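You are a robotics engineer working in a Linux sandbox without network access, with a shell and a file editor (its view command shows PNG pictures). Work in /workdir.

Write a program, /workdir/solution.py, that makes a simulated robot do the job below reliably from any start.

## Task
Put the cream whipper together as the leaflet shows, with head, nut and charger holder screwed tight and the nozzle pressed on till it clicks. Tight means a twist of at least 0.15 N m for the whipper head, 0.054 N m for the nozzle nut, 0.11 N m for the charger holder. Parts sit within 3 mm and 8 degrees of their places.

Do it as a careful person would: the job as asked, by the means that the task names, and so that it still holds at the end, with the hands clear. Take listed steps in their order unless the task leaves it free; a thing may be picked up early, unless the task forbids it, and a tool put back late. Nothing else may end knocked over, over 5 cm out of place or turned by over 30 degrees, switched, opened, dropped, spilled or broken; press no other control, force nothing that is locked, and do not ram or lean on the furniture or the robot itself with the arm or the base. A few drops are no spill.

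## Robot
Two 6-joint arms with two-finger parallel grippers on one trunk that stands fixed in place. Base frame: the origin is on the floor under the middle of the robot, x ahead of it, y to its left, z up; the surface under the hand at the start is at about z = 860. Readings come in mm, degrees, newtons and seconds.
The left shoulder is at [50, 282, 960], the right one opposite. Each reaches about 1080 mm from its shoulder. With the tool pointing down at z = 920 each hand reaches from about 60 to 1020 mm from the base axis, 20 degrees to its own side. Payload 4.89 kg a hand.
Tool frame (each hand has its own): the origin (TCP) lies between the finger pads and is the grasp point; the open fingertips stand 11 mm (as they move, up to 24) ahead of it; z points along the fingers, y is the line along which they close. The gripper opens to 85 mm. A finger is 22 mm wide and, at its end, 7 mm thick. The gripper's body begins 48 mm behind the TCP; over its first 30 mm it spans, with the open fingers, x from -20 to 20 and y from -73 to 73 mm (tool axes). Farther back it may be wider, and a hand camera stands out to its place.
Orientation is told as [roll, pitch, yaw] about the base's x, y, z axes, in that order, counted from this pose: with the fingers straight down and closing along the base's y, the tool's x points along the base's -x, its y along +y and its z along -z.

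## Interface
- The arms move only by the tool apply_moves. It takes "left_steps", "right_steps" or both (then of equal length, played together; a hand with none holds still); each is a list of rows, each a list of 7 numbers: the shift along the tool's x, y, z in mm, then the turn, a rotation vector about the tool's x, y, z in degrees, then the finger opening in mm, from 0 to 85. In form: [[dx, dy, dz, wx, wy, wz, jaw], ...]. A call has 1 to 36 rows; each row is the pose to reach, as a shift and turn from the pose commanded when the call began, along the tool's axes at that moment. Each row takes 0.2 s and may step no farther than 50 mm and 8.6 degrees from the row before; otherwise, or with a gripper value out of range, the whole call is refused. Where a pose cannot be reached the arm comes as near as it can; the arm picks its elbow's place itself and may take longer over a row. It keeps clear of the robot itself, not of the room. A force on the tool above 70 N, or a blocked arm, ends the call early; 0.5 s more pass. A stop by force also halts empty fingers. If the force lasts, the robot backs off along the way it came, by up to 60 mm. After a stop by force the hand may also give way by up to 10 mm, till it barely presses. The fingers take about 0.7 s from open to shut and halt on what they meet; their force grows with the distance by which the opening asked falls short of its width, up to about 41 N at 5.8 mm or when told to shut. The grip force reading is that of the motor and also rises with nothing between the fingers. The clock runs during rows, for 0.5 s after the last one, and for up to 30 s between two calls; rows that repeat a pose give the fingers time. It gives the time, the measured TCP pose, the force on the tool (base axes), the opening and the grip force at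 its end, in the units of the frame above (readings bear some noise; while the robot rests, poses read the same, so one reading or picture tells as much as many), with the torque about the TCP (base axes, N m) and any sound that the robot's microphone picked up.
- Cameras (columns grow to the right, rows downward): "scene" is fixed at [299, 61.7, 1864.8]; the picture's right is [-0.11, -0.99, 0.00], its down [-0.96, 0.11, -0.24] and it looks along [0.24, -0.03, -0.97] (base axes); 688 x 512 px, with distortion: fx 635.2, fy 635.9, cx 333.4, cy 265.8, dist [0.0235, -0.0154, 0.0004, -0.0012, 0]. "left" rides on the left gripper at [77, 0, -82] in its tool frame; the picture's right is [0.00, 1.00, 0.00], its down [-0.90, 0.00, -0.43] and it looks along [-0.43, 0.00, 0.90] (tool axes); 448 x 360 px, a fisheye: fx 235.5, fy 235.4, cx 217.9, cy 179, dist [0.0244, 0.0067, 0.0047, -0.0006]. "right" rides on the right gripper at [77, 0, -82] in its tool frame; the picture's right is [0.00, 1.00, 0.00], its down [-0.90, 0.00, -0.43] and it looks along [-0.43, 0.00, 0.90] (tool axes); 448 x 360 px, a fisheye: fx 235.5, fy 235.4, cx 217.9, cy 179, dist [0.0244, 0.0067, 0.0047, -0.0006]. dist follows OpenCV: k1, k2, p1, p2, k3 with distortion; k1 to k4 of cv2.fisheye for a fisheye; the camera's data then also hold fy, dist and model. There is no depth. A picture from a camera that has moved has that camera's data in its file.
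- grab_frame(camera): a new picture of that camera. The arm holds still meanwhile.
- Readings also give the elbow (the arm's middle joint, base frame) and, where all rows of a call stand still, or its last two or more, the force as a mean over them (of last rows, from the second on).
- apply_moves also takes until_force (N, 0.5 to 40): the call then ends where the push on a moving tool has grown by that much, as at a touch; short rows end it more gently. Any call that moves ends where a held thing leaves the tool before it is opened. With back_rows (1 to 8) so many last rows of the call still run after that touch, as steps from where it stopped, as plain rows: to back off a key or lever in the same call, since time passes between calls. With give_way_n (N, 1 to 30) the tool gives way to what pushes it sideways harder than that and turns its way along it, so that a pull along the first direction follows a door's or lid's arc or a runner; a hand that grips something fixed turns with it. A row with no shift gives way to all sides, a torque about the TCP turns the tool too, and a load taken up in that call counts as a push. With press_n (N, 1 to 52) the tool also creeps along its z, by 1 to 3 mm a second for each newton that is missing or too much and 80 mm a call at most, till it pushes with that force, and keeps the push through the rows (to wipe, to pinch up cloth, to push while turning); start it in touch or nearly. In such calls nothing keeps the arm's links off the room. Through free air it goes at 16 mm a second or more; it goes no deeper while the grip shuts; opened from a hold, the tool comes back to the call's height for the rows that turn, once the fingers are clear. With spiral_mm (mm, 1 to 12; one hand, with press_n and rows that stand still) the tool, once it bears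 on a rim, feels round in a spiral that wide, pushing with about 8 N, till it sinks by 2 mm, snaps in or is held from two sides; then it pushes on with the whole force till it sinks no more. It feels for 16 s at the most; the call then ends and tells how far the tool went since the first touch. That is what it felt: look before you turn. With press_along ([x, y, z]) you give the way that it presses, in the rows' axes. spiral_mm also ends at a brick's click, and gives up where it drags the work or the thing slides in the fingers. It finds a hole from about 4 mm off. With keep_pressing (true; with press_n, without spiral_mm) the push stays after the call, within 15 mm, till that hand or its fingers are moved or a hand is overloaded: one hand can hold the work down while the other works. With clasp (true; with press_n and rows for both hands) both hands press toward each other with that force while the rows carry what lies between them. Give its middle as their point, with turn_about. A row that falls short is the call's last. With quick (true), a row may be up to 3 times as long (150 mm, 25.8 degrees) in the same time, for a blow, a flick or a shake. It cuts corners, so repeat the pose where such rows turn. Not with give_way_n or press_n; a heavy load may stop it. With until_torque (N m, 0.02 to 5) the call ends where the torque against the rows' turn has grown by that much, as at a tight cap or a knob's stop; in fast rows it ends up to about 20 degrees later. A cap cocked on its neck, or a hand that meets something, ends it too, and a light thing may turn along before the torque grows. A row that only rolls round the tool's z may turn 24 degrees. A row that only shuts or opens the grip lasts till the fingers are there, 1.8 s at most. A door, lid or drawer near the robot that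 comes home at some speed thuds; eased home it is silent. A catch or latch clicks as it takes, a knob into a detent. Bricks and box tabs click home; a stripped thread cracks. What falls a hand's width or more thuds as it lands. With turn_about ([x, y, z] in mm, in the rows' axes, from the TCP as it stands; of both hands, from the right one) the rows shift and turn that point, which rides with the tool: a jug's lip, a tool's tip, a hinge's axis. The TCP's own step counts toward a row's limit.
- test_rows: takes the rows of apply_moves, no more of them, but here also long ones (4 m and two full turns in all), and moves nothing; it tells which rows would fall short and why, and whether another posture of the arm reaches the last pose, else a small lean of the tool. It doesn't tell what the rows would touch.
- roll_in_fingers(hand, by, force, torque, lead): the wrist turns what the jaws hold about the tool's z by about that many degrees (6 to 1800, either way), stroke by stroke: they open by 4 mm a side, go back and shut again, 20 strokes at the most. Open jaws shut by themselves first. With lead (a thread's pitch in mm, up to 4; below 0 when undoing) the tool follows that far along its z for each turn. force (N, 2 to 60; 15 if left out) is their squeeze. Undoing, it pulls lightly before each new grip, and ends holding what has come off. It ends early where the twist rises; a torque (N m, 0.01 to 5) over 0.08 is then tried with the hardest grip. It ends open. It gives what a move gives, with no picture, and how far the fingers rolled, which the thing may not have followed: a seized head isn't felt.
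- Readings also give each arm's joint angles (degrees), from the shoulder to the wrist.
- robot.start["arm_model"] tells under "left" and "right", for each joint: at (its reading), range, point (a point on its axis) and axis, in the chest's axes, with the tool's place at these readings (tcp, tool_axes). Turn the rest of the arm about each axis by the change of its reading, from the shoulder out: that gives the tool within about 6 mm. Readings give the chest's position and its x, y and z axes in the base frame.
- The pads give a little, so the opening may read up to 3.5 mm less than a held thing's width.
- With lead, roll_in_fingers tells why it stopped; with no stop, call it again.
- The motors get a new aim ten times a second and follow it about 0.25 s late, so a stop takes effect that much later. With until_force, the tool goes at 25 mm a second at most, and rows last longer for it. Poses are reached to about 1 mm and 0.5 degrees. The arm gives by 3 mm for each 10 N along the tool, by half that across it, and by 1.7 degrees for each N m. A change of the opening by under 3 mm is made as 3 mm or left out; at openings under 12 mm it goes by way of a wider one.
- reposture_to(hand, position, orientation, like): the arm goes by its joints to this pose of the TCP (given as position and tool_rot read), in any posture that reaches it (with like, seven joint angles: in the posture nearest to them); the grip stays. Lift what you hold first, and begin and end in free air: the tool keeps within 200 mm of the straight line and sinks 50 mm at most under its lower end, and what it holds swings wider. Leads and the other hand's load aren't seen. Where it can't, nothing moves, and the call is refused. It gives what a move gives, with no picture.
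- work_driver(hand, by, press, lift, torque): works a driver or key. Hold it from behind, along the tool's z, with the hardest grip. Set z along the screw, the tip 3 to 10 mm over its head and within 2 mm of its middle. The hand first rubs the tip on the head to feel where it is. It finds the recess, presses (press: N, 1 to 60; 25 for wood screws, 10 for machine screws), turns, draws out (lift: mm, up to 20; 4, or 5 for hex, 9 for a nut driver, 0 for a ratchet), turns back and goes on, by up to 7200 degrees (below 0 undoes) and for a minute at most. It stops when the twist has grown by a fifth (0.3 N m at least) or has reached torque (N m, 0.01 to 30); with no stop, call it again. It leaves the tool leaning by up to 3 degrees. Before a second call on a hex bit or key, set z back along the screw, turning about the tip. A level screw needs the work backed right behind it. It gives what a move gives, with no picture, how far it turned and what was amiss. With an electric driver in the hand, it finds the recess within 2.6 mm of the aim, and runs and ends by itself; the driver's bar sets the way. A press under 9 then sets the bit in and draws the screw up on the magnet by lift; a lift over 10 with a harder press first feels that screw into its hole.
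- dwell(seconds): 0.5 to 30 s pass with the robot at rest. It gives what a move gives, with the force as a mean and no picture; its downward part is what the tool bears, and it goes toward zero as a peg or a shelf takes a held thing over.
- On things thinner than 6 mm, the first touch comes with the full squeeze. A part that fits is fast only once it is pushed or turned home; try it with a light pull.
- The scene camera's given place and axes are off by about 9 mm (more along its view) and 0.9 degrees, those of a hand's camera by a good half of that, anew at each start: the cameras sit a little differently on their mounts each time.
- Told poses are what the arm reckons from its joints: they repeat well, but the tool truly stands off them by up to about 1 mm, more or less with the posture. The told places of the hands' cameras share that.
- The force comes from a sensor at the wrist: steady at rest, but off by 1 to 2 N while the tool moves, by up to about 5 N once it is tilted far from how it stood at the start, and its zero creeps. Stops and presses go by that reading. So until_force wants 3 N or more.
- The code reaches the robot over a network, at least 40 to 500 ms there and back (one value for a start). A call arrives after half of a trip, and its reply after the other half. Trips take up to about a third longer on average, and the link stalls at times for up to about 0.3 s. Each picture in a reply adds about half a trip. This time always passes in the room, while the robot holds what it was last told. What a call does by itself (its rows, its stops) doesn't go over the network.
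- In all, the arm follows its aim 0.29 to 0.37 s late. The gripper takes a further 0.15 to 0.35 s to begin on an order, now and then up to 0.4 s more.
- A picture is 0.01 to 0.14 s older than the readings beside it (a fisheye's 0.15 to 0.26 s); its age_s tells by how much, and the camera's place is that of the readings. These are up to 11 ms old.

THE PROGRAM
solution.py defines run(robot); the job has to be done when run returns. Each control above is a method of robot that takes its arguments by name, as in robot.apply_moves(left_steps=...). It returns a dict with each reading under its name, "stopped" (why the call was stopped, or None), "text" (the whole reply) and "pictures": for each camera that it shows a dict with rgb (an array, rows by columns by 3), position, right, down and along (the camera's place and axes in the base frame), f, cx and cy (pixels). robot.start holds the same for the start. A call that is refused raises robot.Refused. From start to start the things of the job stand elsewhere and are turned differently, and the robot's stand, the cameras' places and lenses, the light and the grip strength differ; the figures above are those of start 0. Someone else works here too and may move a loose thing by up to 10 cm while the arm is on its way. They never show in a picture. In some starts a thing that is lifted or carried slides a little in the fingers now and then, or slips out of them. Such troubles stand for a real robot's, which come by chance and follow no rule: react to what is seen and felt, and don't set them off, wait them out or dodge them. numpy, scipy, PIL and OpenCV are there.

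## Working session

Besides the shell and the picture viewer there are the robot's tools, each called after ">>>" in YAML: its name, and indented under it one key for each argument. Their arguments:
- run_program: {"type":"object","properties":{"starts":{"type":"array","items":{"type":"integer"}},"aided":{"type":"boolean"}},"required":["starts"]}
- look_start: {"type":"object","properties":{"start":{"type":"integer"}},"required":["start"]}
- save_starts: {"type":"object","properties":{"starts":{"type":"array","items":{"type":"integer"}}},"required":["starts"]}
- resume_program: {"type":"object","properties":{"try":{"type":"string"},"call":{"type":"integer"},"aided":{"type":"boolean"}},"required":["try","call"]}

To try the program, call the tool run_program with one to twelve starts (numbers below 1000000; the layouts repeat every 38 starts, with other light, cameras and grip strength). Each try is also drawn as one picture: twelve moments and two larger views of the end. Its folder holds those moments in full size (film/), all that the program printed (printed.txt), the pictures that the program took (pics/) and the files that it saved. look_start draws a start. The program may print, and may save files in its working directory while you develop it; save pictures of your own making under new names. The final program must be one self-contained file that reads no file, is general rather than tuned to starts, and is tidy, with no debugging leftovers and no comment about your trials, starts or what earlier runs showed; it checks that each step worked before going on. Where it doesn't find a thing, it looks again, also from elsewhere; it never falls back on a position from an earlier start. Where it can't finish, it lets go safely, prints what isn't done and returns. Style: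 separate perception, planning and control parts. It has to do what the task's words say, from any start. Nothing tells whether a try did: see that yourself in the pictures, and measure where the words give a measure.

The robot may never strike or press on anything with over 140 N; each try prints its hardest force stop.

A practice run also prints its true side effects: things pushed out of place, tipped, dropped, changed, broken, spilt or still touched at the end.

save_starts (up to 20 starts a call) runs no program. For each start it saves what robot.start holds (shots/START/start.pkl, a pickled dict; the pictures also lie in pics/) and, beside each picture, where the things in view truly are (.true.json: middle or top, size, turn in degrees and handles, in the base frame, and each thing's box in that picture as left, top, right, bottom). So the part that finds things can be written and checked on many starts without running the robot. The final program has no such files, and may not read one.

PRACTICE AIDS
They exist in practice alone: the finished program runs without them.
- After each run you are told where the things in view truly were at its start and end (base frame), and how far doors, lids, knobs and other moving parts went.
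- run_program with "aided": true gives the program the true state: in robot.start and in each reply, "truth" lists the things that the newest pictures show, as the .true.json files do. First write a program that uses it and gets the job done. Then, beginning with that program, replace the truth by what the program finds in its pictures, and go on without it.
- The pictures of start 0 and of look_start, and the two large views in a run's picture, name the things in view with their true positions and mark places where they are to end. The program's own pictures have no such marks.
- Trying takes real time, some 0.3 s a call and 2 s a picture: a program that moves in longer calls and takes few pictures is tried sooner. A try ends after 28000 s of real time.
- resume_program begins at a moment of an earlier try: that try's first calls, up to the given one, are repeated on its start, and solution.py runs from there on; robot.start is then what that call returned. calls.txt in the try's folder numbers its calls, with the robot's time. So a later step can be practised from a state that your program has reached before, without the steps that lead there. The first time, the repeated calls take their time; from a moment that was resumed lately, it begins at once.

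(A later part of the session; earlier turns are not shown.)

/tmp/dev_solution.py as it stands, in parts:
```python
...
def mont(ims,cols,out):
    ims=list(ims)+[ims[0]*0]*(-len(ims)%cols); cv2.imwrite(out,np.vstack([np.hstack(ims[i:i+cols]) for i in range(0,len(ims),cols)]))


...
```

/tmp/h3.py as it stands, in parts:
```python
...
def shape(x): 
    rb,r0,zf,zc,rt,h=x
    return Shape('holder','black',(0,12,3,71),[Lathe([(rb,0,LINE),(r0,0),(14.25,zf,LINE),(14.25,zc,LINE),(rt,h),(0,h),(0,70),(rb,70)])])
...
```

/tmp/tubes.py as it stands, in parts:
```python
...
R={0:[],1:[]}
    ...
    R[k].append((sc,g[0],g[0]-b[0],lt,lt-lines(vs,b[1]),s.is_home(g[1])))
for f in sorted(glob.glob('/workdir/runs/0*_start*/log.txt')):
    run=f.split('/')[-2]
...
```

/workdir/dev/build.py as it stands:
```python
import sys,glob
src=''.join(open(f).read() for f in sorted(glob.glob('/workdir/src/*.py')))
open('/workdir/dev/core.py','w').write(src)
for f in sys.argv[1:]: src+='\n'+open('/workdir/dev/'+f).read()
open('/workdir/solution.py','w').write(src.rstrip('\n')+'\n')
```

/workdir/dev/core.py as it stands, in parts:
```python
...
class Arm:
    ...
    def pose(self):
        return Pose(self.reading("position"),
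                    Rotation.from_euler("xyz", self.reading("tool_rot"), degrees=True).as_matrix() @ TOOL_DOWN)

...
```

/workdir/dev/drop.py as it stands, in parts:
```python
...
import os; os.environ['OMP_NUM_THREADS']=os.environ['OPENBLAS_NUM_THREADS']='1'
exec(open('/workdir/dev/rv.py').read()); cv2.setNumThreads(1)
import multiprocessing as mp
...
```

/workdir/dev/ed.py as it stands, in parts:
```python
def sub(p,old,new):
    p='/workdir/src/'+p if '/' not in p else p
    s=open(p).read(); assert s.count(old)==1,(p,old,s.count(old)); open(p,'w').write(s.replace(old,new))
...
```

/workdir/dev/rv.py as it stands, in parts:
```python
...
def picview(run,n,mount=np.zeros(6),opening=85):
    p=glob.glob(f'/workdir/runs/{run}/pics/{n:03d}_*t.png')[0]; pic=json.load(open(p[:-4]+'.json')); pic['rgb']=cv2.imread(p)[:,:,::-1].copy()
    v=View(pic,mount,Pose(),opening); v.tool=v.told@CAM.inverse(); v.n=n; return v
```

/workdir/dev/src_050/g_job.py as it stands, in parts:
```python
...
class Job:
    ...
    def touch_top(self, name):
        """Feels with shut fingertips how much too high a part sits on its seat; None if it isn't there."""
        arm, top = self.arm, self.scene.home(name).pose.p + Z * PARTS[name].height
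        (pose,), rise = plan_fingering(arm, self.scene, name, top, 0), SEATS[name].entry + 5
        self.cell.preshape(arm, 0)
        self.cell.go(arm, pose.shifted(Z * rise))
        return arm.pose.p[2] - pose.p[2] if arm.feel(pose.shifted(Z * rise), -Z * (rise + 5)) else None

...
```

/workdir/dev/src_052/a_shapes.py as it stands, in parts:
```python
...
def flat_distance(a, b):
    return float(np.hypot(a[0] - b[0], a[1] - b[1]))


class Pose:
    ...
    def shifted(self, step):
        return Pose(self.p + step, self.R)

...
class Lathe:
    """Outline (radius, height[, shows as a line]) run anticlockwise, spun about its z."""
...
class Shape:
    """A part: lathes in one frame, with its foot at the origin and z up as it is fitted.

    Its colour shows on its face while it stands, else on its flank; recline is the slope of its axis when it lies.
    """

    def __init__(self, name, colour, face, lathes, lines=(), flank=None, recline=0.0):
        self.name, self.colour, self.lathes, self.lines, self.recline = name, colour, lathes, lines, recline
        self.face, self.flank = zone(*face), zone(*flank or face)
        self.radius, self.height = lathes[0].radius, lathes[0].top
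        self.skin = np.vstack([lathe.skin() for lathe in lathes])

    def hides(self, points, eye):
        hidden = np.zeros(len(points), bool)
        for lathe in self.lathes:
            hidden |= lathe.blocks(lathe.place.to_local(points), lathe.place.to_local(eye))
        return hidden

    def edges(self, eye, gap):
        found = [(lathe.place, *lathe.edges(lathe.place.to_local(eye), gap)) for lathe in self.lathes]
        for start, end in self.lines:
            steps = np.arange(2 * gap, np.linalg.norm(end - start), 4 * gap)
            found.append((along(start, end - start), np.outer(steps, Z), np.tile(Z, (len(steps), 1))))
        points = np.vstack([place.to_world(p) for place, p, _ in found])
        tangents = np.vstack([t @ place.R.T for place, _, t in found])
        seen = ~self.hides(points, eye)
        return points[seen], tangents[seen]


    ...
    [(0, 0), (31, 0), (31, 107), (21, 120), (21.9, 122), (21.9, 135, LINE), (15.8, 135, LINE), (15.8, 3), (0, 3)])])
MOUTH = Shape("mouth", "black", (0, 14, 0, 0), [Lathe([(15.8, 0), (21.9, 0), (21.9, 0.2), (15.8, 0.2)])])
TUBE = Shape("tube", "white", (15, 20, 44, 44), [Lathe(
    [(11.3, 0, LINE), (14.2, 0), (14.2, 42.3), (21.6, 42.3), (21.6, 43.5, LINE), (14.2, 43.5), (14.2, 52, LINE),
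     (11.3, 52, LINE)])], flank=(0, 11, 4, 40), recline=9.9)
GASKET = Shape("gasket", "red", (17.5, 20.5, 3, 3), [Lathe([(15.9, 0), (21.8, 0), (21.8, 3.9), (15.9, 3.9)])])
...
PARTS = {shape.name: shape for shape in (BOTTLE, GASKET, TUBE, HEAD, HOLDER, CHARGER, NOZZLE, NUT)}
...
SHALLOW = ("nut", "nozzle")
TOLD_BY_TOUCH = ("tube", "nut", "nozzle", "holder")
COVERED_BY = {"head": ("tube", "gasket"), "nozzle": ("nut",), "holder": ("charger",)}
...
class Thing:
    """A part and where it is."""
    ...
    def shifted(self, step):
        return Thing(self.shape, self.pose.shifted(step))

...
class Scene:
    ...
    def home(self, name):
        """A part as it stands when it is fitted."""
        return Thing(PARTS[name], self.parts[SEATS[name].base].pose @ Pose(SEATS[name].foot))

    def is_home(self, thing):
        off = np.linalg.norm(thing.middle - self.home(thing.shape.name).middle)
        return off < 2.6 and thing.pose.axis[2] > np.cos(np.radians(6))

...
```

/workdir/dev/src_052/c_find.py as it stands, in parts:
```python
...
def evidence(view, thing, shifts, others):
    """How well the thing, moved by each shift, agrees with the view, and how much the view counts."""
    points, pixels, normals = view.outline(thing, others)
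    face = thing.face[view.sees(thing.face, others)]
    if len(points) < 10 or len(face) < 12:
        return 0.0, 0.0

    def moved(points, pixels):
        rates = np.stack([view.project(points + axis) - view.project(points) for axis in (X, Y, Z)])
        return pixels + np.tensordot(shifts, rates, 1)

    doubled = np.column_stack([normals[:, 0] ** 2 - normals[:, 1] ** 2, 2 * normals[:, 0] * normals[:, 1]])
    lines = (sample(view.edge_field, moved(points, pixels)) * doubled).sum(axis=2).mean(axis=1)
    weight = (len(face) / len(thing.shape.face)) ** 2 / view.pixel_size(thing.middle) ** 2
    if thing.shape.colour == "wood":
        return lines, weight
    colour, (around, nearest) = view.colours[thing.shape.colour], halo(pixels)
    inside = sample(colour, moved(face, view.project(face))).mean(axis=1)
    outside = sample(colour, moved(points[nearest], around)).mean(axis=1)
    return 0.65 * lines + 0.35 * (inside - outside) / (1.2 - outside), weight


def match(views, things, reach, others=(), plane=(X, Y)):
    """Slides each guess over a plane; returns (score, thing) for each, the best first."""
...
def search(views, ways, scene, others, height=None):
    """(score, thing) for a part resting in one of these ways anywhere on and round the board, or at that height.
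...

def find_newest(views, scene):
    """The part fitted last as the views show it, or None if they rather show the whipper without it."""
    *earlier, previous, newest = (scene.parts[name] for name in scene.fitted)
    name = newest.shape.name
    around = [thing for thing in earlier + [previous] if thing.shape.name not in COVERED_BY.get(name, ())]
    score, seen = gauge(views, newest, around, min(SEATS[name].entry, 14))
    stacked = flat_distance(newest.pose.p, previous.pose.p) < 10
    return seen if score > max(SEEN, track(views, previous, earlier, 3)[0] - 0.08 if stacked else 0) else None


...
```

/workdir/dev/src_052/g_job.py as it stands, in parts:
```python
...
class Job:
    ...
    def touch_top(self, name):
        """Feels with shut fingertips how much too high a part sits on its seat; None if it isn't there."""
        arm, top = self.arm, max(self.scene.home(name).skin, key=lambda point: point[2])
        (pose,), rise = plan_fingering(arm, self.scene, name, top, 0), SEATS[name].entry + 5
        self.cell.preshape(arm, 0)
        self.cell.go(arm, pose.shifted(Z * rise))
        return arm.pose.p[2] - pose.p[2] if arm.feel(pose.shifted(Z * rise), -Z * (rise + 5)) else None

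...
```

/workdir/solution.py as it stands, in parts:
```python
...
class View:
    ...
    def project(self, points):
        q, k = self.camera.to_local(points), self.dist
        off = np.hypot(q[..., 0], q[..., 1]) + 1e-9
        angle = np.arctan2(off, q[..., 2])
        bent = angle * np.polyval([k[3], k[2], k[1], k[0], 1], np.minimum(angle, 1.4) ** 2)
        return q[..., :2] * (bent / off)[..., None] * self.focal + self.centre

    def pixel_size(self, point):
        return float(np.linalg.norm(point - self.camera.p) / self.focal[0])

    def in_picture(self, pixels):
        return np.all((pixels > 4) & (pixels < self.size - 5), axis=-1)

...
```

```bash
cd /workdir && python3 - <<'E'
exec(open('/workdir/dev/ed.py').read())
sub('a_shapes.py','TOLD_BY_TOUCH = ("tube", "nut",','TOLD_BY_TOUCH = ("nut",')
sub('g_job.py','max(self.scene.home(name).skin, key=lambda point: point[2])','self.scene.home(name).pose.p + Z * PARTS[name].height')
sub('a_shapes.py','''MOUTH = Shape("mouth", "black", (0, 14, 0, 0), [Lathe([(15.8, 0), (21.9, 0), (21.9, 0.2), (15.8, 0.2)])])
''','''MOUTH = Shape("mouth", "black", (0, 14, 0, 0), [Lathe([(15.8, 0), (21.9, 0), (21.9, 0.2), (15.8, 0.2)])])
LIP = Shape("lip", None, (0, 14, 0, 0), MOUTH.lathes)
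COLLAR = Shape("collar", None, (0, 10, 0, 0), [Lathe([(11.3, 0), (14.2, 0), (14.2, 0.2), (11.3, 0.2)])])
''')
for n in ('post','ring','board'): sub('a_shapes.py',f'Shape("{n}", "wood",',f'Shape("{n}", None,')
sub('a_shapes.py','''    Its colour shows on its face while it stands, else on its flank; recline is the slope of its axis when it lies.
''','''    Its colour shows on its face while it stands, else on its flank; without one it is told by its edges alone.
    Recline is the slope of its axis when it lies.
''')
sub('c_find.py','if thing.shape.colour == "wood":','if thing.shape.colour is None:')
sub('c_find.py','''def find_newest(views, scene):''','''def shows_tube(views, scene):
    """Whether the bottle shows the tube's collar rather than its own bare lip; in shade both look grey."""
    collar, lip = (match(views, [Thing(rim, part.pose.shifted(Z * part.shape.height))], 1)[0][0]
                   for rim, part in ((COLLAR, scene.parts["tube"]), (LIP, scene.parts["bottle"])))
    return collar > 0.65 * lip


def find_newest(views, scene):''')
sub('c_find.py','''    stacked = flat_distance(newest.pose.p, previous.pose.p) < 10
''','''    if newest.shape is TUBE:
        return seen if shows_tube(views, scene) else None
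    stacked = flat_distance(newest.pose.p, previous.pose.p) < 10
''')
s=open('/tmp/tubes.py').read()
i=s.index("    g=gauge"); j=s.index("for f in sorted")
open('/tmp/tubes3.py','w').write(s[:i]+"""    n=find_newest(vs,s); c,l=(match(vs,[Thing(r,p.pose.shifted(Z*p.shape.height))],1)[0][0] for r,p in((COLLAR,s.parts['tube']),(LIP,s.parts['bottle'])))
    R[k].append((c/l,n is not None and s.is_home(n)))
"""+s[j:])
E
grep -n '"wood"' src/*.py; python3 dev/build.py && python3 dev/check.py && timeout 500 python3 /tmp/tubes3.py; python3 - <<'E'
import glob,re,collections
C=collections.Counter()
for f in sorted(glob.glob('/workdir/runs/0*_start*/log.txt')):
    if int(f.split('/')[-2][:3])<38: continue
    cur=None
    for l in open(f):
        m=re.search(r'\] > (\w+) ?(\w*)',l)
        if m: cur=m.group(2) if m.group(1)=='touch_top' else None; C[cur]+=1
        elif cur and 'TRUTH whipper bottle' in l: print(f.split('/')[-2],cur,l.strip())
print(C)
E
```

```text
checked 2260 lines
0 61 whipper gauge margin lines linemargin home
[[0.21 0.  ]
 [0.24 0.  ]
 [0.24 0.  ]
 [0.25 0.  ]
 [0.25 0.  ]
 [0.26 0.  ]
 [0.29 0.  ]
 [0.34 0.  ]
 [0.34 0.  ]
 [0.37 0.  ]]
1 62 whipper gauge margin lines linemargin home
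[[0.96 1.  ]
 [1.08 1.  ]
 [1.08 1.  ]
 [1.09 1.  ]
 [1.09 1.  ]
 [1.09 1.  ]
 [1.25 1.  ]
 [1.43 1.  ]
 [1.48 1.  ]
 [1.53 1.  ]]
051_start90 tube [110 303]    TRUTH whipper bottle [581.0, -101.0, 939.0] -> [589.0, -104.0, 943.0] tilt 7
051_start90 tube [111 305]    TRUTH whipper bottle [589.0, -104.0, 943.0] -> [581.0, -101.0, 939.0] tilt 0
Counter({None: 3746, 'nut': 81, 'nozzle': 11, 'tube': 10, 'holder': 10})
```

```bash
cd /workdir && python3 dev/build.py && python3 dev/check.py && awk 'length>120' solution.py | wc -l; grep -n -i -E "truth|debug|pickle|open\(|TODO|start [0-9]|run [0-9]" solution.py; cp solution.py dev/solution_052.py; rm -rf dev/src_052; cp -r src dev/src_052
```

```text
checked 2260 lines
0
```

>>> run_program:
  starts: [229,231,233,235,237,239,246,248,249,251,253,262]

```text
start 229: the program ran to its end; ended at 1444 s after 639 calls; force stops 0; side effects: none; picture: runs/052_start229/film.png
truly, at the start (base frame, mm): whipper bottle middle [510.0, -42.0, 939.0], turned 153.0 degrees; measuring tube middle [409.0, -238.0, 898.0], turned -52.0 degrees; head gasket middle [406.0, 120.0, 892.0], turned -92.0 degrees; gas charger middle [361.0, -293.0, 904.0], turned 168.0 degrees; whipper head middle [525.0, -163.0, 894.0], turned -88.0 degrees; nozzle nut middle [410.0, -316.0, 881.0], turned -16.0 degrees; piping nozzle middle [321.0, -26.0, 880.0], turned 61.0 degrees; charger holder middle [546.0, -315.0, 886.0], turned 40.0 degrees; leaflet middle [689.0, -110.0, 993.0], turned -92.0 degrees; juice glass middle [647.0, 161.0, 903.0], turned 88.0 degrees; juice glass middle [651.0, 261.0, 903.0], turned 88.0 degrees; dairy board middle [448.0, -101.0, 875.0], turned -92.0 degrees; walnut middle [619.0, -414.0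, 879.0], turned 141.0 degrees; walnut middle [670.0, -410.0, 880.0], turned 120.0 degrees; walnut middle [620.0, -453.0, 880.0], turned 95.0 degrees; walnut middle [656.0, -454.0, 879.0], turned 131.0 degrees
truly, at the end (base frame, mm): whipper bottle middle [511.0, -41.0, 939.0], turned 151.0 degrees; gas charger middle [510.0, -28.0, 1059.0], turned 92.0 degrees; whipper head middle [503.0, -42.0, 1019.0], turned 97.0 degrees; nozzle nut middle [513.0, -58.0, 1040.0], turned 101.0 degrees; piping nozzle middle [513.0, -58.0, 1062.0], turned -106.0 degrees; charger holder middle [510.0, -27.0, 1065.0], turned 75.0 degrees; raclette cheese slice middle [392.0, 501.0, 868.0]; cheese plate middle [430.0, 500.0, 864.0], turned 88.0 degrees; raclette cheese slice middle [468.0, 498.0, 868.0]; raclette pan middle [575.0, 466.0, 871.0], turned -2.0 degrees; walnut middle [620.0, -453.0, 880.0], turned 95.0 degrees; walnut middle [619.0, -414.0, 879.0], turned 141.0 degrees; walnut middle [622.0, -492.0, 880.0], turned 110.0 degrees
truly, parts that move: fondue warmer heat dial turns from 0 (shut) to 90 (open) degrees: 0 at the start, 0 to 0 on the way, 0 at the end
head: the head has slipped out
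nut: the nut has slipped out
nut: the nut has slipped out
The whipper is put together.

start 231: the program ran to its end; ended at 1187 s after 526 calls; force stops 0; side effects: none; picture: runs/052_start231/film.png
truly, at the start (base frame, mm): whipper bottle middle [535.0, 13.0, 939.0], turned -157.0 degrees; measuring tube middle [414.0, 48.0, 898.0], turned -131.0 degrees; head gasket middle [492.0, 187.0, 892.0], turned -100.0 degrees; gas charger middle [535.0, -227.0, 904.0], turned -178.0 degrees; whipper head middle [594.0, 225.0, 894.0], turned 10.0 degrees; nozzle nut middle [404.0, -117.0, 881.0], turned -143.0 degrees; piping nozzle middle [471.0, -177.0, 880.0], turned 63.0 degrees; charger holder middle [554.0, -320.0, 886.0], turned 177.0 degrees; leaflet middle [739.0, -82.0, 993.0], turned -100.0 degrees; dairy board middle [501.0, -39.0, 875.0], turned -100.0 degrees; walnut middle [625.0, -372.0, 879.0], turned 133.0 degrees; walnut middle [676.0, -377.0, 880.0], turned 111.0 degrees; walnut middle [621.0, -411.0, 880.0], turned 86.0 degrees; juice glass middle [737.0, 192.0, 903.0], turned 80.0 degrees; walnut middle [657.0, -418.0, 879.0], turned 122.0 degrees; walnut middle [711.0, -382.0, 879.0], turned 105.0 degrees
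truly, at the end (base frame, mm): whipper bottle middle [534.0, 12.0, 939.0], turned -162.0 degrees; whipper head middle [536.0, 4.0, 1019.0], turned -162.0 degrees; nozzle nut middle [550.0, 17.0, 1040.0], turned -14.0 degrees; piping nozzle middle [550.0, 17.0, 1062.0], turned -21.0 degrees; charger holder middle [520.0, 7.0, 1065.0], turned -1.0 degrees; raclette cheese slice middle [533.0, 565.0, 868.0]; cheese plate middle [570.0, 559.0, 864.0], turned 80.0 degrees; walnut middle [617.0, -450.0, 880.0], turned 102.0 degrees; walnut middle [621.0, -411.0, 880.0], turned 86.0 degrees; raclette cheese slice middle [608.0, 552.0, 868.0]; walnut middle [625.0, -372.0, 879.0], turned 133.0 degrees
holder: the holder has slipped out
The whipper is put together.

start 233: the program ran to its end; ended at 1675 s after 762 calls; force stops 0; side effects: none; picture: runs/052_start233/film.png
truly, at the start (base frame, mm): whipper bottle middle [447.0, -64.0, 939.0], turned -29.0 degrees; measuring tube middle [309.0, -28.0, 898.0], turned 9.0 degrees; head gasket middle [385.0, 122.0, 892.0], turned -93.0 degrees; gas charger middle [385.0, -259.0, 904.0], turned -42.0 degrees; whipper head middle [468.0, 93.0, 894.0], turned -75.0 degrees; nozzle nut middle [303.0, -77.0, 881.0], turned -179.0 degrees; piping nozzle middle [472.0, -366.0, 880.0], turned 33.0 degrees; charger holder middle [501.0, -169.0, 886.0], turned 60.0 degrees; juice glass middle [627.0, 160.0, 903.0], turned 87.0 degrees; leaflet middle [665.0, -112.0, 993.0], turned -93.0 degrees; walnut middle [591.0, -415.0, 879.0], turned 140.0 degrees; dairy board middle [424.0, -100.0, 875.0], turned -93.0 degrees; juice glass middle [632.0, 260.0, 903.0], turned 87.0 degrees; walnut middle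 [592.0, -454.0, 880.0], turned 94.0 degrees; walnut middle [642.0, -412.0, 880.0], turned 119.0 degrees; walnut middle [628.0, -456.0, 879.0], turned 130.0 degrees
truly, at the end (base frame, mm): whipper bottle middle [447.0, -63.0, 939.0], turned -35.0 degrees; gas charger middle [460.0, -60.0, 1059.0], turned -25.0 degrees; whipper head middle [445.0, -56.0, 1019.0], turned 14.0 degrees; nozzle nut middle [430.0, -68.0, 1040.0], turned 167.0 degrees; piping nozzle middle [431.0, -67.0, 1062.0], turned 62.0 degrees; charger holder middle [461.0, -60.0, 1065.0], turned -8.0 degrees; raclette cheese slice middle [375.0, 503.0, 868.0]; cheese plate middle [413.0, 501.0, 864.0], turned 87.0 degrees; raclette cheese slice middle [451.0, 499.0, 868.0]; raclette pan middle [558.0, 465.0, 871.0], turned -3.0 degrees; walnut middle [592.0, -454.0, 880.0], turned 94.0 degrees; fondue warmer heat dial middle [453.0, 698.0, 890.0], turned to 0.0 degrees (shut 0.0, open 90.0); walnut middle [591.0, -415.0, 879.0], turned 140.0 degrees; walnut middle [593.0, -493.0, 880.0], turned 109.0 degrees; walnut middle [628.0, -456.0, 879.0], turned 130.0 degrees; walnut middle [625.0, -494.0, 879.0], turned 103.0 degrees
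truly, parts that move: fondue fork drawer slides from 0 (shut) to 361 (open) mm: 0 at the start, 0 to 0 on the way, 0 at the end; fondue warmer heat dial turns from 0 (shut) to 90 (open) degrees: 0 at the start, 0 to 0 on the way, 0 at the end
head: the head has slipped out
nozzle: the nozzle has slipped out
charger: the charger has slipped out
holder: the holder has slipped out
The whipper is put together.

start 235: the program ran to its end; ended at 1306 s after 548 calls; force stops 0; side effects: none; picture: runs/052_start235/film.png
truly, at the start (base frame, mm): whipper bottle middle [525.0, 98.0, 939.0], turned 41.0 degrees; measuring tube middle [405.0, 176.0, 898.0], turned 61.0 degrees; head gasket middle [481.0, 256.0, 892.0], turned -90.0 degrees; gas charger middle [433.0, -108.0, 904.0], turned 8.0 degrees; whipper head middle [614.0, 257.0, 894.0], turned -179.0 degrees; nozzle nut middle [528.0, -104.0, 881.0], turned -47.0 degrees; piping nozzle middle [455.0, -234.0, 880.0], turned 54.0 degrees; charger holder middle [409.0, -50.0, 886.0], turned -150.0 degrees; dairy board middle [531.0, 36.0, 875.0], turned -90.0 degrees
truly, at the end (base frame, mm): whipper bottle middle [526.0, 98.0, 939.0], turned 36.0 degrees; whipper head middle [518.0, 100.0, 1019.0], turned 81.0 degrees; nozzle nut middle [524.0, 82.0, 1040.0], turned -17.0 degrees; piping nozzle middle [524.0, 82.0, 1062.0], turned 51.0 degrees; charger holder middle [529.0, 112.0, 1065.0], turned 5.0 degrees; raclette cheese slice middle [454.0, 637.0, 868.0]; cheese plate middle [492.0, 636.0, 864.0], turned 90.0 degrees; raclette cheese slice middle [530.0, 636.0, 868.0]
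truly, parts that move: fondue fork drawer slides from 0 (shut) to 361 (open) mm: 0 at the start, 0 to 0 on the way, 0 at the end
nut: the nut is no longer where it was
charger: the charger has slipped out
The whipper is put together.

start 237: the program ran to its end; ended at 1211 s after 487 calls; force stops 0; side effects: none; picture: runs/052_start237/film.png
truly, at the start (base frame, mm): whipper bottle middle [565.0, 118.0, 939.0], turned 84.0 degrees; measuring tube middle [596.0, 193.0, 898.0], turned -109.0 degrees; head gasket middle [573.0, 289.0, 892.0], turned -94.0 degrees; gas charger middle [478.0, 81.0, 904.0], turned -151.0 degrees; whipper head middle [685.0, 126.0, 894.0], turned 121.0 degrees; nozzle nut middle [695.0, -126.0, 881.0], turned -157.0 degrees; piping nozzle middle [594.0, -157.0, 880.0], turned 15.0 degrees; charger holder middle [673.0, -69.0, 886.0], turned 155.0 degrees; dairy board middle [607.0, 66.0, 875.0], turned -94.0 degrees
truly, at the end (base frame, mm): whipper bottle middle [567.0, 118.0, 939.0], turned 79.0 degrees; whipper head middle [565.0, 126.0, 1019.0], turned 18.0 degrees; nozzle nut middle [551.0, 113.0, 1040.0], turned 8.0 degrees; piping nozzle middle [551.0, 113.0, 1062.0], turned 72.0 degrees; charger holder middle [581.0, 123.0, 1065.0], turned -5.0 degrees
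The whipper is put together.

start 239: the program ran to its end; ended at 1149 s after 489 calls; force stops 0; side effects: none; picture: runs/052_start239/film.png
truly, at the start (base frame, mm): whipper bottle middle [429.0, 54.0, 939.0], turned -159.0 degrees; measuring tube middle [380.0, 145.0, 898.0], turned 174.0 degrees; head gasket middle [410.0, 333.0, 892.0], turned -89.0 degrees; gas charger middle [464.0, -114.0, 904.0], turned -114.0 degrees; whipper head middle [506.0, 330.0, 894.0], turned -16.0 degrees; nozzle nut middle [486.0, -158.0, 881.0], turned 109.0 degrees; piping nozzle middle [380.0, -148.0, 880.0], turned -179.0 degrees; charger holder middle [340.0, -76.0, 885.0], turned -150.0 degrees; dairy board middle [464.0, 114.0, 875.0], turned -89.0 degrees; juice glass middle [649.0, 387.0, 903.0], turned 91.0 degrees; leaflet middle [705.0, 118.0, 993.0], turned -89.0 degrees; juice glass middle [648.0, 487.0, 903.0], turned 91.0 degrees; walnut middle [651.0, -188.0, 879.0], turned 144.0 degrees
truly, at the end (base frame, mm): whipper bottle middle [427.0, 53.0, 939.0], turned -161.0 degrees; gas charger middle [413.0, 51.0, 1059.0], turned 49.0 degrees; whipper head middle [428.0, 45.0, 1019.0], turned -171.0 degrees; nozzle nut middle [444.0, 56.0, 1040.0], turned 109.0 degrees; piping nozzle middle [444.0, 56.0, 1062.0], turned -31.0 degrees; charger holder middle [413.0, 51.0, 1065.0], turned -79.0 degrees; cheese plate middle [414.0, 714.0, 864.0], turned 91.0 degrees; raclette cheese slice middle [452.0, 714.0, 868.0]; juice glass middle [648.0, 487.0, 903.0], turned 91.0 degrees; juice glass middle [649.0, 387.0, 903.0], turned 91.0 degrees
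The whipper is put together.

start 246: the program ran to its end; ended at 1214 s after 492 calls; force stops 0; side effects: none; picture: runs/052_start246/film.png
truly, at the start (base frame, mm): whipper bottle middle [385.0, 31.0, 939.0], turned 40.0 degrees; measuring tube middle [391.0, 151.0, 898.0], turned 78.0 degrees; head gasket middle [427.0, 215.0, 892.0], turned -101.0 degrees; gas charger middle [500.0, -85.0, 904.0], turned -165.0 degrees; whipper head middle [511.0, 218.0, 894.0], turned -104.0 degrees; nozzle nut middle [473.0, -246.0, 881.0], turned 11.0 degrees; piping nozzle middle [393.0, -133.0, 880.0], turned 26.0 degrees; charger holder middle [310.0, -69.0, 886.0], turned 33.0 degrees; juice glass middle [697.0, 326.0, 903.0], turned 79.0 degrees; juice glass middle [678.0, 228.0, 903.0], turned 79.0 degrees; orange half middle [808.0, 294.0, 892.0], turned 79.0 degrees; orange half middle [824.0, 377.0, 892.0], turned 79.0 degrees; raclette pan middle [654.0, 540.0, 871.0], turned -11.0 degrees; orange half middle [791.0, 210.0, 892.0], turned 79.0 degrees; breakfast board middle [806.0, 282.0, 867.0], turned 79.0 degrees; raclette pan middle [750.0, 521.0, 871.0], turned -11.0 degrees
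truly, at the end (base frame, mm): whipper bottle middle [387.0, 31.0, 939.0], turned 32.0 degrees; gas charger middle [396.0, 42.0, 1059.0], turned -136.0 degrees; whipper head middle [381.0, 35.0, 1019.0], turned 54.0 degrees; nozzle nut middle [377.0, 17.0, 1040.0], turned 135.0 degrees; piping nozzle middle [378.0, 17.0, 1062.0], turned -33.0 degrees; charger holder middle [396.0, 42.0, 1065.0], turned 47.0 degrees; walnut middle [549.0, -413.0, 880.0], turned 101.0 degrees; raclette cheese slice middle [479.0, 604.0, 868.0]; hazelnut cup middle [525.0, -602.0, 898.0], turned -131.0 degrees; walnut middle [554.0, -374.0, 880.0], turned 85.0 degrees; walnut middle [581.0, -419.0, 879.0], turned 95.0 degrees; walnut middle [558.0, -335.0, 879.0], turned 132.0 degrees; cheese plate middle [516.0, 596.0, 864.0], turned 79.0 degrees; walnut middle [589.0, -382.0, 879.0], turned 122.0 degrees; raclette cheese slice middle [553.0, 589.0, 868.0]; nut tray middle [598.0, -378.0, 875.0], turned 79.0 degrees
The whipper is put together.

start 248: the program ran to its end; ended at 1570 s after 721 calls; force stops 0; side effects: none; picture: runs/052_start248/film.png
truly, at the start (base frame, mm): whipper bottle middle [528.0, -98.0, 939.0], turned 38.0 degrees; measuring tube middle [630.0, -128.0, 898.0], turned -131.0 degrees; head gasket middle [536.0, 102.0, 892.0], turned -100.0 degrees; gas charger middle [508.0, 21.0, 904.0], turned -162.0 degrees; whipper head middle [448.0, -217.0, 894.0], turned 179.0 degrees; nozzle nut middle [543.0, -327.0, 881.0], turned 0.0 degrees; piping nozzle middle [582.0, -281.0, 880.0], turned -143.0 degrees; charger holder middle [608.0, -350.0, 886.0], turned -176.0 degrees; walnut middle [672.0, -456.0, 879.0], turned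 133.0 degrees; leaflet middle [784.0, -166.0, 993.0], turned -100.0 degrees; dairy board middle [547.0, -123.0, 875.0], turned -100.0 degrees; walnut middle [668.0, -495.0, 880.0], turned 87.0 degrees; walnut middle [723.0, -460.0, 880.0], turned 112.0 degrees; walnut middle [665.0, -534.0, 880.0], turned 102.0 degrees; walnut middle [704.0, -502.0, 879.0], turned 123.0 degrees; nut tray middle [713.0, -499.0, 875.0], turned 80.0 degrees
truly, at the end (base frame, mm): whipper bottle middle [529.0, -95.0, 939.0], turned 38.0 degrees; gas charger middle [538.0, -83.0, 1059.0], turned 28.0 degrees; whipper head middle [523.0, -90.0, 1019.0], turned 53.0 degrees; nozzle nut middle [519.0, -108.0, 1040.0], turned 10.0 degrees; piping nozzle middle [519.0, -108.0, 1062.0], turned 14.0 degrees; charger holder middle [538.0, -84.0, 1065.0], turned 66.0 degrees; raclette cheese slice middle [575.0, 481.0, 868.0]; cheese plate middle [613.0, 474.0, 864.0], turned 80.0 degrees
truly, parts that move: fondue fork drawer slides from 0 (shut) to 361 (open) mm: 0 at the start, 0 to 0 on the way, 0 at the end; linen drawer slides from 0 (shut) to 361 (open) mm: 0 at the start, 0 to 0 on the way, 0 at the end
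nut: the nut has slipped out
nut: the nut has slipped out
holder: the holder does not go onto its seat
charger: the charger did not sit right
charger: the charger did not sit right
The whipper is put together.

start 249: the program ran to its end; ended at 1258 s after 536 calls; force stops 0; side effects: none; picture: runs/052_start249/film.png
truly, at the start (base frame, mm): whipper bottle middle [578.0, 94.0, 939.0], turned 7.0 degrees; measuring tube middle [417.0, 356.0, 898.0], turned -85.0 degrees; head gasket middle [477.0, 306.0, 892.0], turned -88.0 degrees; gas charger middle [447.0, 7.0, 904.0], turned -21.0 degrees; whipper head middle [601.0, 285.0, 894.0], turned -150.0 degrees; nozzle nut middle [444.0, -50.0, 881.0], turned -152.0 degrees; piping nozzle middle [523.0, -142.0, 880.0], turned 148.0 degrees; charger holder middle [469.0, -137.0, 886.0], turned 56.0 degrees; juice glass middle [710.0, 466.0, 903.0], turned 92.0 degrees; juice glass middle [714.0, 366.0, 903.0], turned 92.0 degrees; dairy board middle [536.0, 88.0, 875.0], turned -88.0 degrees; raclette cheese slice middle [508.0, 688.0, 868.0]; raclette pan middle [617.0, 664.0, 871.0], turned 2.0 degrees; cheese plate middle [470.0, 686.0, 864.0], turned 92.0 degrees; raclette cheese slice middle [432.0, 685.0, 868.0]; orange half middle [825.0, 461.0, 892.0], turned 92.0 degrees
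truly, at the end (base frame, mm): whipper bottle middle [579.0, 96.0, 939.0], turned 0.0 degrees; whipper head middle [579.0, 104.0, 1019.0], turned 3.0 degrees; nozzle nut middle [563.0, 95.0, 1040.0], turned -62.0 degrees; piping nozzle middle [563.0, 95.0, 1062.0], turned 90.0 degrees; charger holder middle [593.0, 97.0, 1065.0], turned 75.0 degrees; raclette cheese slice middle [432.0, 685.0, 868.0]; cheese plate middle [470.0, 686.0, 864.0], turned 92.0 degrees; raclette cheese slice middle [508.0, 688.0, 868.0]
tube: the tube is no longer where it was
The whipper is put together.

start 251: the program ran to its end; ended at 1387 s after 620 calls; force stops 0; side effects: none; picture: runs/052_start251/film.png
truly, at the start (base frame, mm): whipper bottle middle [380.0, -180.0, 939.0], turned -109.0 degrees; measuring tube middle [489.0, 37.0, 898.0], turned 118.0 degrees; head gasket middle [401.0, 135.0, 892.0], turned -96.0 degrees; gas charger middle [367.0, 40.0, 904.0], turned -166.0 degrees; whipper head middle [335.0, -49.0, 894.0], turned -169.0 degrees; nozzle nut middle [432.0, -253.0, 881.0], turned 160.0 degrees; piping nozzle middle [494.0, -304.0, 880.0], turned 54.0 degrees; charger holder middle [348.0, -330.0, 886.0], turned -100.0 degrees; dairy board middle [429.0, -89.0, 875.0], turned -96.0 degrees; walnut middle [588.0, -414.0, 879.0], turned 137.0 degrees; walnut middle [587.0, -453.0, 880.0], turned 91.0 degrees; walnut middle [586.0, -492.0, 880.0], turned 106.0 degrees; walnut middle [639.0, -414.0, 880.0], turned 116.0 degrees; walnut middle [623.0, -457.0, 879.0], turned 127.0 degrees; walnut middle [618.0, -495.0, 879.0], turned 100.0 degrees; nut tray middle [632.0, -453.0, 875.0], turned 84.0 degrees
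truly, at the end (base frame, mm): whipper bottle middle [379.0, -179.0, 939.0], turned -114.0 degrees; measuring tube middle [378.0, -179.0, 991.0], turned 95.0 degrees; head gasket middle [379.0, -179.0, 1011.0], turned -103.0 degrees; gas charger middle [384.0, -166.0, 1059.0], turned -172.0 degrees; whipper head middle [371.0, -177.0, 1019.0], turned 72.0 degrees; nozzle nut middle [374.0, -195.0, 1040.0], turned 93.0 degrees; piping nozzle middle [374.0, -195.0, 1062.0], turned 103.0 degrees; charger holder middle [383.0, -166.0, 1065.0], turned 55.0 degrees; raclette cheese slice middle [427.0, 515.0, 868.0]; cheese plate middle [465.0, 511.0, 864.0], turned 84.0 degrees; raclette cheese slice middle [502.0, 507.0, 868.0]; walnut middle [587.0, -453.0, 880.0], turned 91.0 degrees; walnut middle [586.0, -492.0, 880.0], turned 106.0 degrees; walnut middle [588.0, -414.0, 879.0], turned 137.0 degrees; walnut middle [618.0, -495.0, 879.0], turned 100.0 degrees; walnut middle [623.0, -457.0, 879.0], turned 127.0 degrees
truly, parts that move: fondue warmer heat dial turns from 0 (shut) to 90 (open) degrees: 0 at the start, 0 to 0 on the way, 0 at the end
holder: the holder does not go onto its seat
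charger: the charger did not sit right
The whipper is put together.

start 253: the program ran to its end; ended at 1278 s after 577 calls; force stops 0; side effects: none; picture: runs/052_start253/film.png
truly, at the start (base frame, mm): whipper bottle middle [483.0, -144.0, 939.0], turned -178.0 degrees; measuring tube middle [465.0, -273.0, 898.0], turned -48.0 degrees; head gasket middle [407.0, 49.0, 892.0], turned -103.0 degrees; gas charger middle [337.0, -154.0, 904.0], turned 67.0 degrees; whipper head middle [523.0, 16.0, 894.0], turned -37.0 degrees; nozzle nut middle [374.0, -343.0, 881.0], turned 87.0 degrees; piping nozzle middle [347.0, -96.0, 880.0], turned 43.0 degrees; charger holder middle [307.0, -208.0, 886.0], turned -42.0 degrees; leaflet middle [641.0, -232.0, 993.0], turned -103.0 degrees; walnut middle [564.0, -523.0, 880.0], turned 109.0 degrees; walnut middle [513.0, -516.0, 879.0], turned 130.0 degrees; walnut middle [598.0, -530.0, 879.0], turned 102.0 degrees; walnut middle [507.0, -555.0, 880.0], turned 84.0 degrees; juice glass middle [675.0, 140.0, 903.0], turned 77.0 degrees; juice glass middle [652.0, 43.0, 903.0], turned 77.0 degrees; walnut middle [543.0, -563.0, 879.0], turned 120.0 degrees
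truly, at the end (base frame, mm): whipper bottle middle [481.0, -144.0, 939.0], turned 177.0 degrees; gas charger middle [473.0, -155.0, 1059.0], turned 94.0 degrees; whipper head middle [488.0, -149.0, 1019.0], turned -128.0 degrees; nozzle nut middle [492.0, -130.0, 1040.0], turned 76.0 degrees; piping nozzle middle [492.0, -130.0, 1062.0], turned -151.0 degrees; charger holder middle [473.0, -155.0, 1065.0], turned -5.0 degrees; raclette cheese slice middle [466.0, 425.0, 868.0]; walnut middle [513.0, -516.0, 879.0], turned 130.0 degrees; cheese plate middle [503.0, 416.0, 864.0], turned 77.0 degrees; walnut middle [507.0, -555.0, 880.0], turned 84.0 degrees; walnut middle [502.0, -593.0, 880.0], turned 99.0 degrees; raclette cheese slice middle [540.0, 408.0, 868.0]; walnut middle [543.0, -563.0, 879.0], turned 120.0 degrees; walnut middle [564.0, -523.0, 880.0], turned 109.0 degrees; walnut middle [533.0, -601.0, 879.0], turned 93.0 degrees; nut tray middle [552.0, -560.0, 875.0], turned 77.0 degrees
truly, parts that move: fondue warmer heat dial turns from 0 (shut) to 90 (open) degrees: 0 at the start, 0 to 0 on the way, 0 at the end
tube: the tube is no longer where it was
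nozzle: the nozzle has slipped out
The whipper is put together.

start 262: the program ran to its end; ended at 1082 s after 472 calls; force stops 0; side effects: none; picture: runs/052_start262/film.png
truly, at the start (base frame, mm): whipper bottle middle [601.0, -271.0, 939.0], turned 93.0 degrees; measuring tube middle [484.0, -283.0, 898.0], turned 179.0 degrees; head gasket middle [573.0, 33.0, 892.0], turned -102.0 degrees; gas charger middle [590.0, -439.0, 904.0], turned 77.0 degrees; whipper head middle [628.0, -73.0, 894.0], turned 157.0 degrees; nozzle nut middle [404.0, -394.0, 881.0], turned 160.0 degrees; piping nozzle middle [512.0, -35.0, 880.0], turned 107.0 degrees; charger holder middle [485.0, -148.0, 886.0], turned -138.0 degrees; dairy board middle [575.0, -193.0, 875.0], turned -102.0 degrees
truly, at the end (base frame, mm): whipper bottle middle [615.0, -198.0, 939.0], turned 89.0 degrees; gas charger middle [590.0, -439.0, 904.0], turned 77.0 degrees; whipper head middle [610.0, -191.0, 1019.0], turned 36.0 degrees; nozzle nut middle [405.0, -391.0, 881.0], turned 71.0 degrees; piping nozzle middle [514.0, -34.0, 880.0], turned 22.0 degrees; charger holder middle [482.0, -148.0, 886.0], turned -178.0 degrees; raclette cheese slice middle [627.0, 410.0, 868.0]
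nut: the nut is no longer where it was
nut: the nut is not on the whipper
nut: the nut is no longer where it was
nut: the nut is not on the whipper
nut: the nut is no longer where it was
nut: the nut is not on the whipper
nut: the nut is not on the whipper
nut: the nut is not on the whipper
nut: the nut is no longer where it was
nut: the nut is not on the whipper
nut: the nut is not on the whipper
nut: the nut is not on the whipper
Stopped: the nut could not be fitted. Not fitted: nut, nozzle, charger, holder.
```

```bash
cd /workdir; cmp solution.py dev/solution_052.py && echo same; python3 dev/hidden.py 052 "{229:((511,-41),(510,-27)),231:((534,12),(520,7)),233:((447,-63),(461,-60)),235:((526,98),(529,112)),237:((567,118),(581,123)),239:((427,53),(413,51)),246:((387,31),(396,42)),248:((529,-95),(538,-84)),249:((579,96),(593,97)),251:((379,-179),(383,-166)),253:((481,-144),(473,-155)),262:((615,-198),(626,-190))}" & cat > /tmp/t262.py <<'E'
exec(open('/workdir/dev/rv.py').read())
ims=[]; run='052_start262'; P=np.array([405,-392,881.])
for f in sorted(glob.glob(f'/workdir/runs/{run}/pics/*right.png')):
    n=int(f.split('/')[-1][:3])
    if n>300: break
    v=picview(run,n); c=v.project(P); print(n,np.round(v.tool.p).astype(int),end='; ')
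    if not v.in_picture(c) or np.linalg.norm(v.camera.p-P)>390: continue
    s=200/(110/v.pixel_size(P))
    im=cv2.warpAffine(v.rgb[:,:,::-1].copy(),np.array([[s,0,100-c[0]*s],[0,s,100-c[1]*s]]),(200,200),flags=cv2.INTER_CUBIC)
    cv2.putText(im,f"{n}",(3,14),0,.5,(255,0,0)); ims.append(im)
mont(ims[:24],6,'/tmp/a.png')
E
python3 /tmp/t262.py; wait
```

```text
same
0 [ 460  115 1174]; 2 [ 443 -345 1234]; 14 [ 473 -514 1071]; 16 [ 500 -387 1071]; 19 [ 528 -255 1071]; 22 [ 598 -271 1046]; 24 [ 600 -271 1046]; 27 [ 599 -269 1046]; 43 [ 601 -270 1041]; 45 [ 600 -272 1041]; 48 [ 482 -285  959]; 50 [ 483 -283  958]; 54 [ 484 -283  958]; 62 [ 601 -272 1103]; 72 [ 601 -272 1051]; 75 [ 602 -270 1051]; 77 [ 601 -271 1051]; 79 [ 601 -273 1051]; 82 [573  33 928]; 84 [573  34 928]; 88 [560  44 931]; 96 [ 600 -255 1070]; 116 [ 600 -273 1047]; 118 [ 602 -271 1047]; 120 [ 602 -271 1047]; 123 [ 601 -272 1047]; 125 [632 -67 949]; 127 [632 -65 949]; 130 [631 -64 943]; 137 [ 599 -271 1073]; 164 [ 601 -273 1074]; 166 [ 602 -271 1074]; 173 [ 603 -270 1074]; 176 [ 602 -272 1074]; 201 [ 595 -303  926]; 204 [ 597 -305  925]; 206 [ 596 -306  925]; 220 [ 473 -515 1103]; 222 [ 500 -387 1104]; 224 [ 528 -256 1104]; 226 [ 615 -199 1074]; 229 [ 615 -197 1074]; 248 [ 512 -523 1103]; 250 [ 539 -396 1104]; 252 [ 567 -264 1104]; 256 [ 615 -200 1074]; 258 [ 616 -197 1074]; 260 [ 445 -558  924]; 262 [ 445 -561  924]; 264 [ 444 -560  924]; 276 [ 439 -508 1103]; 278 [ 466 -380 1104]; 280 [ 494 -248 1104]; 283 [ 614 -199 1074]; 285 [ 616 -197 1074]; none 262 0
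none 262 1
```

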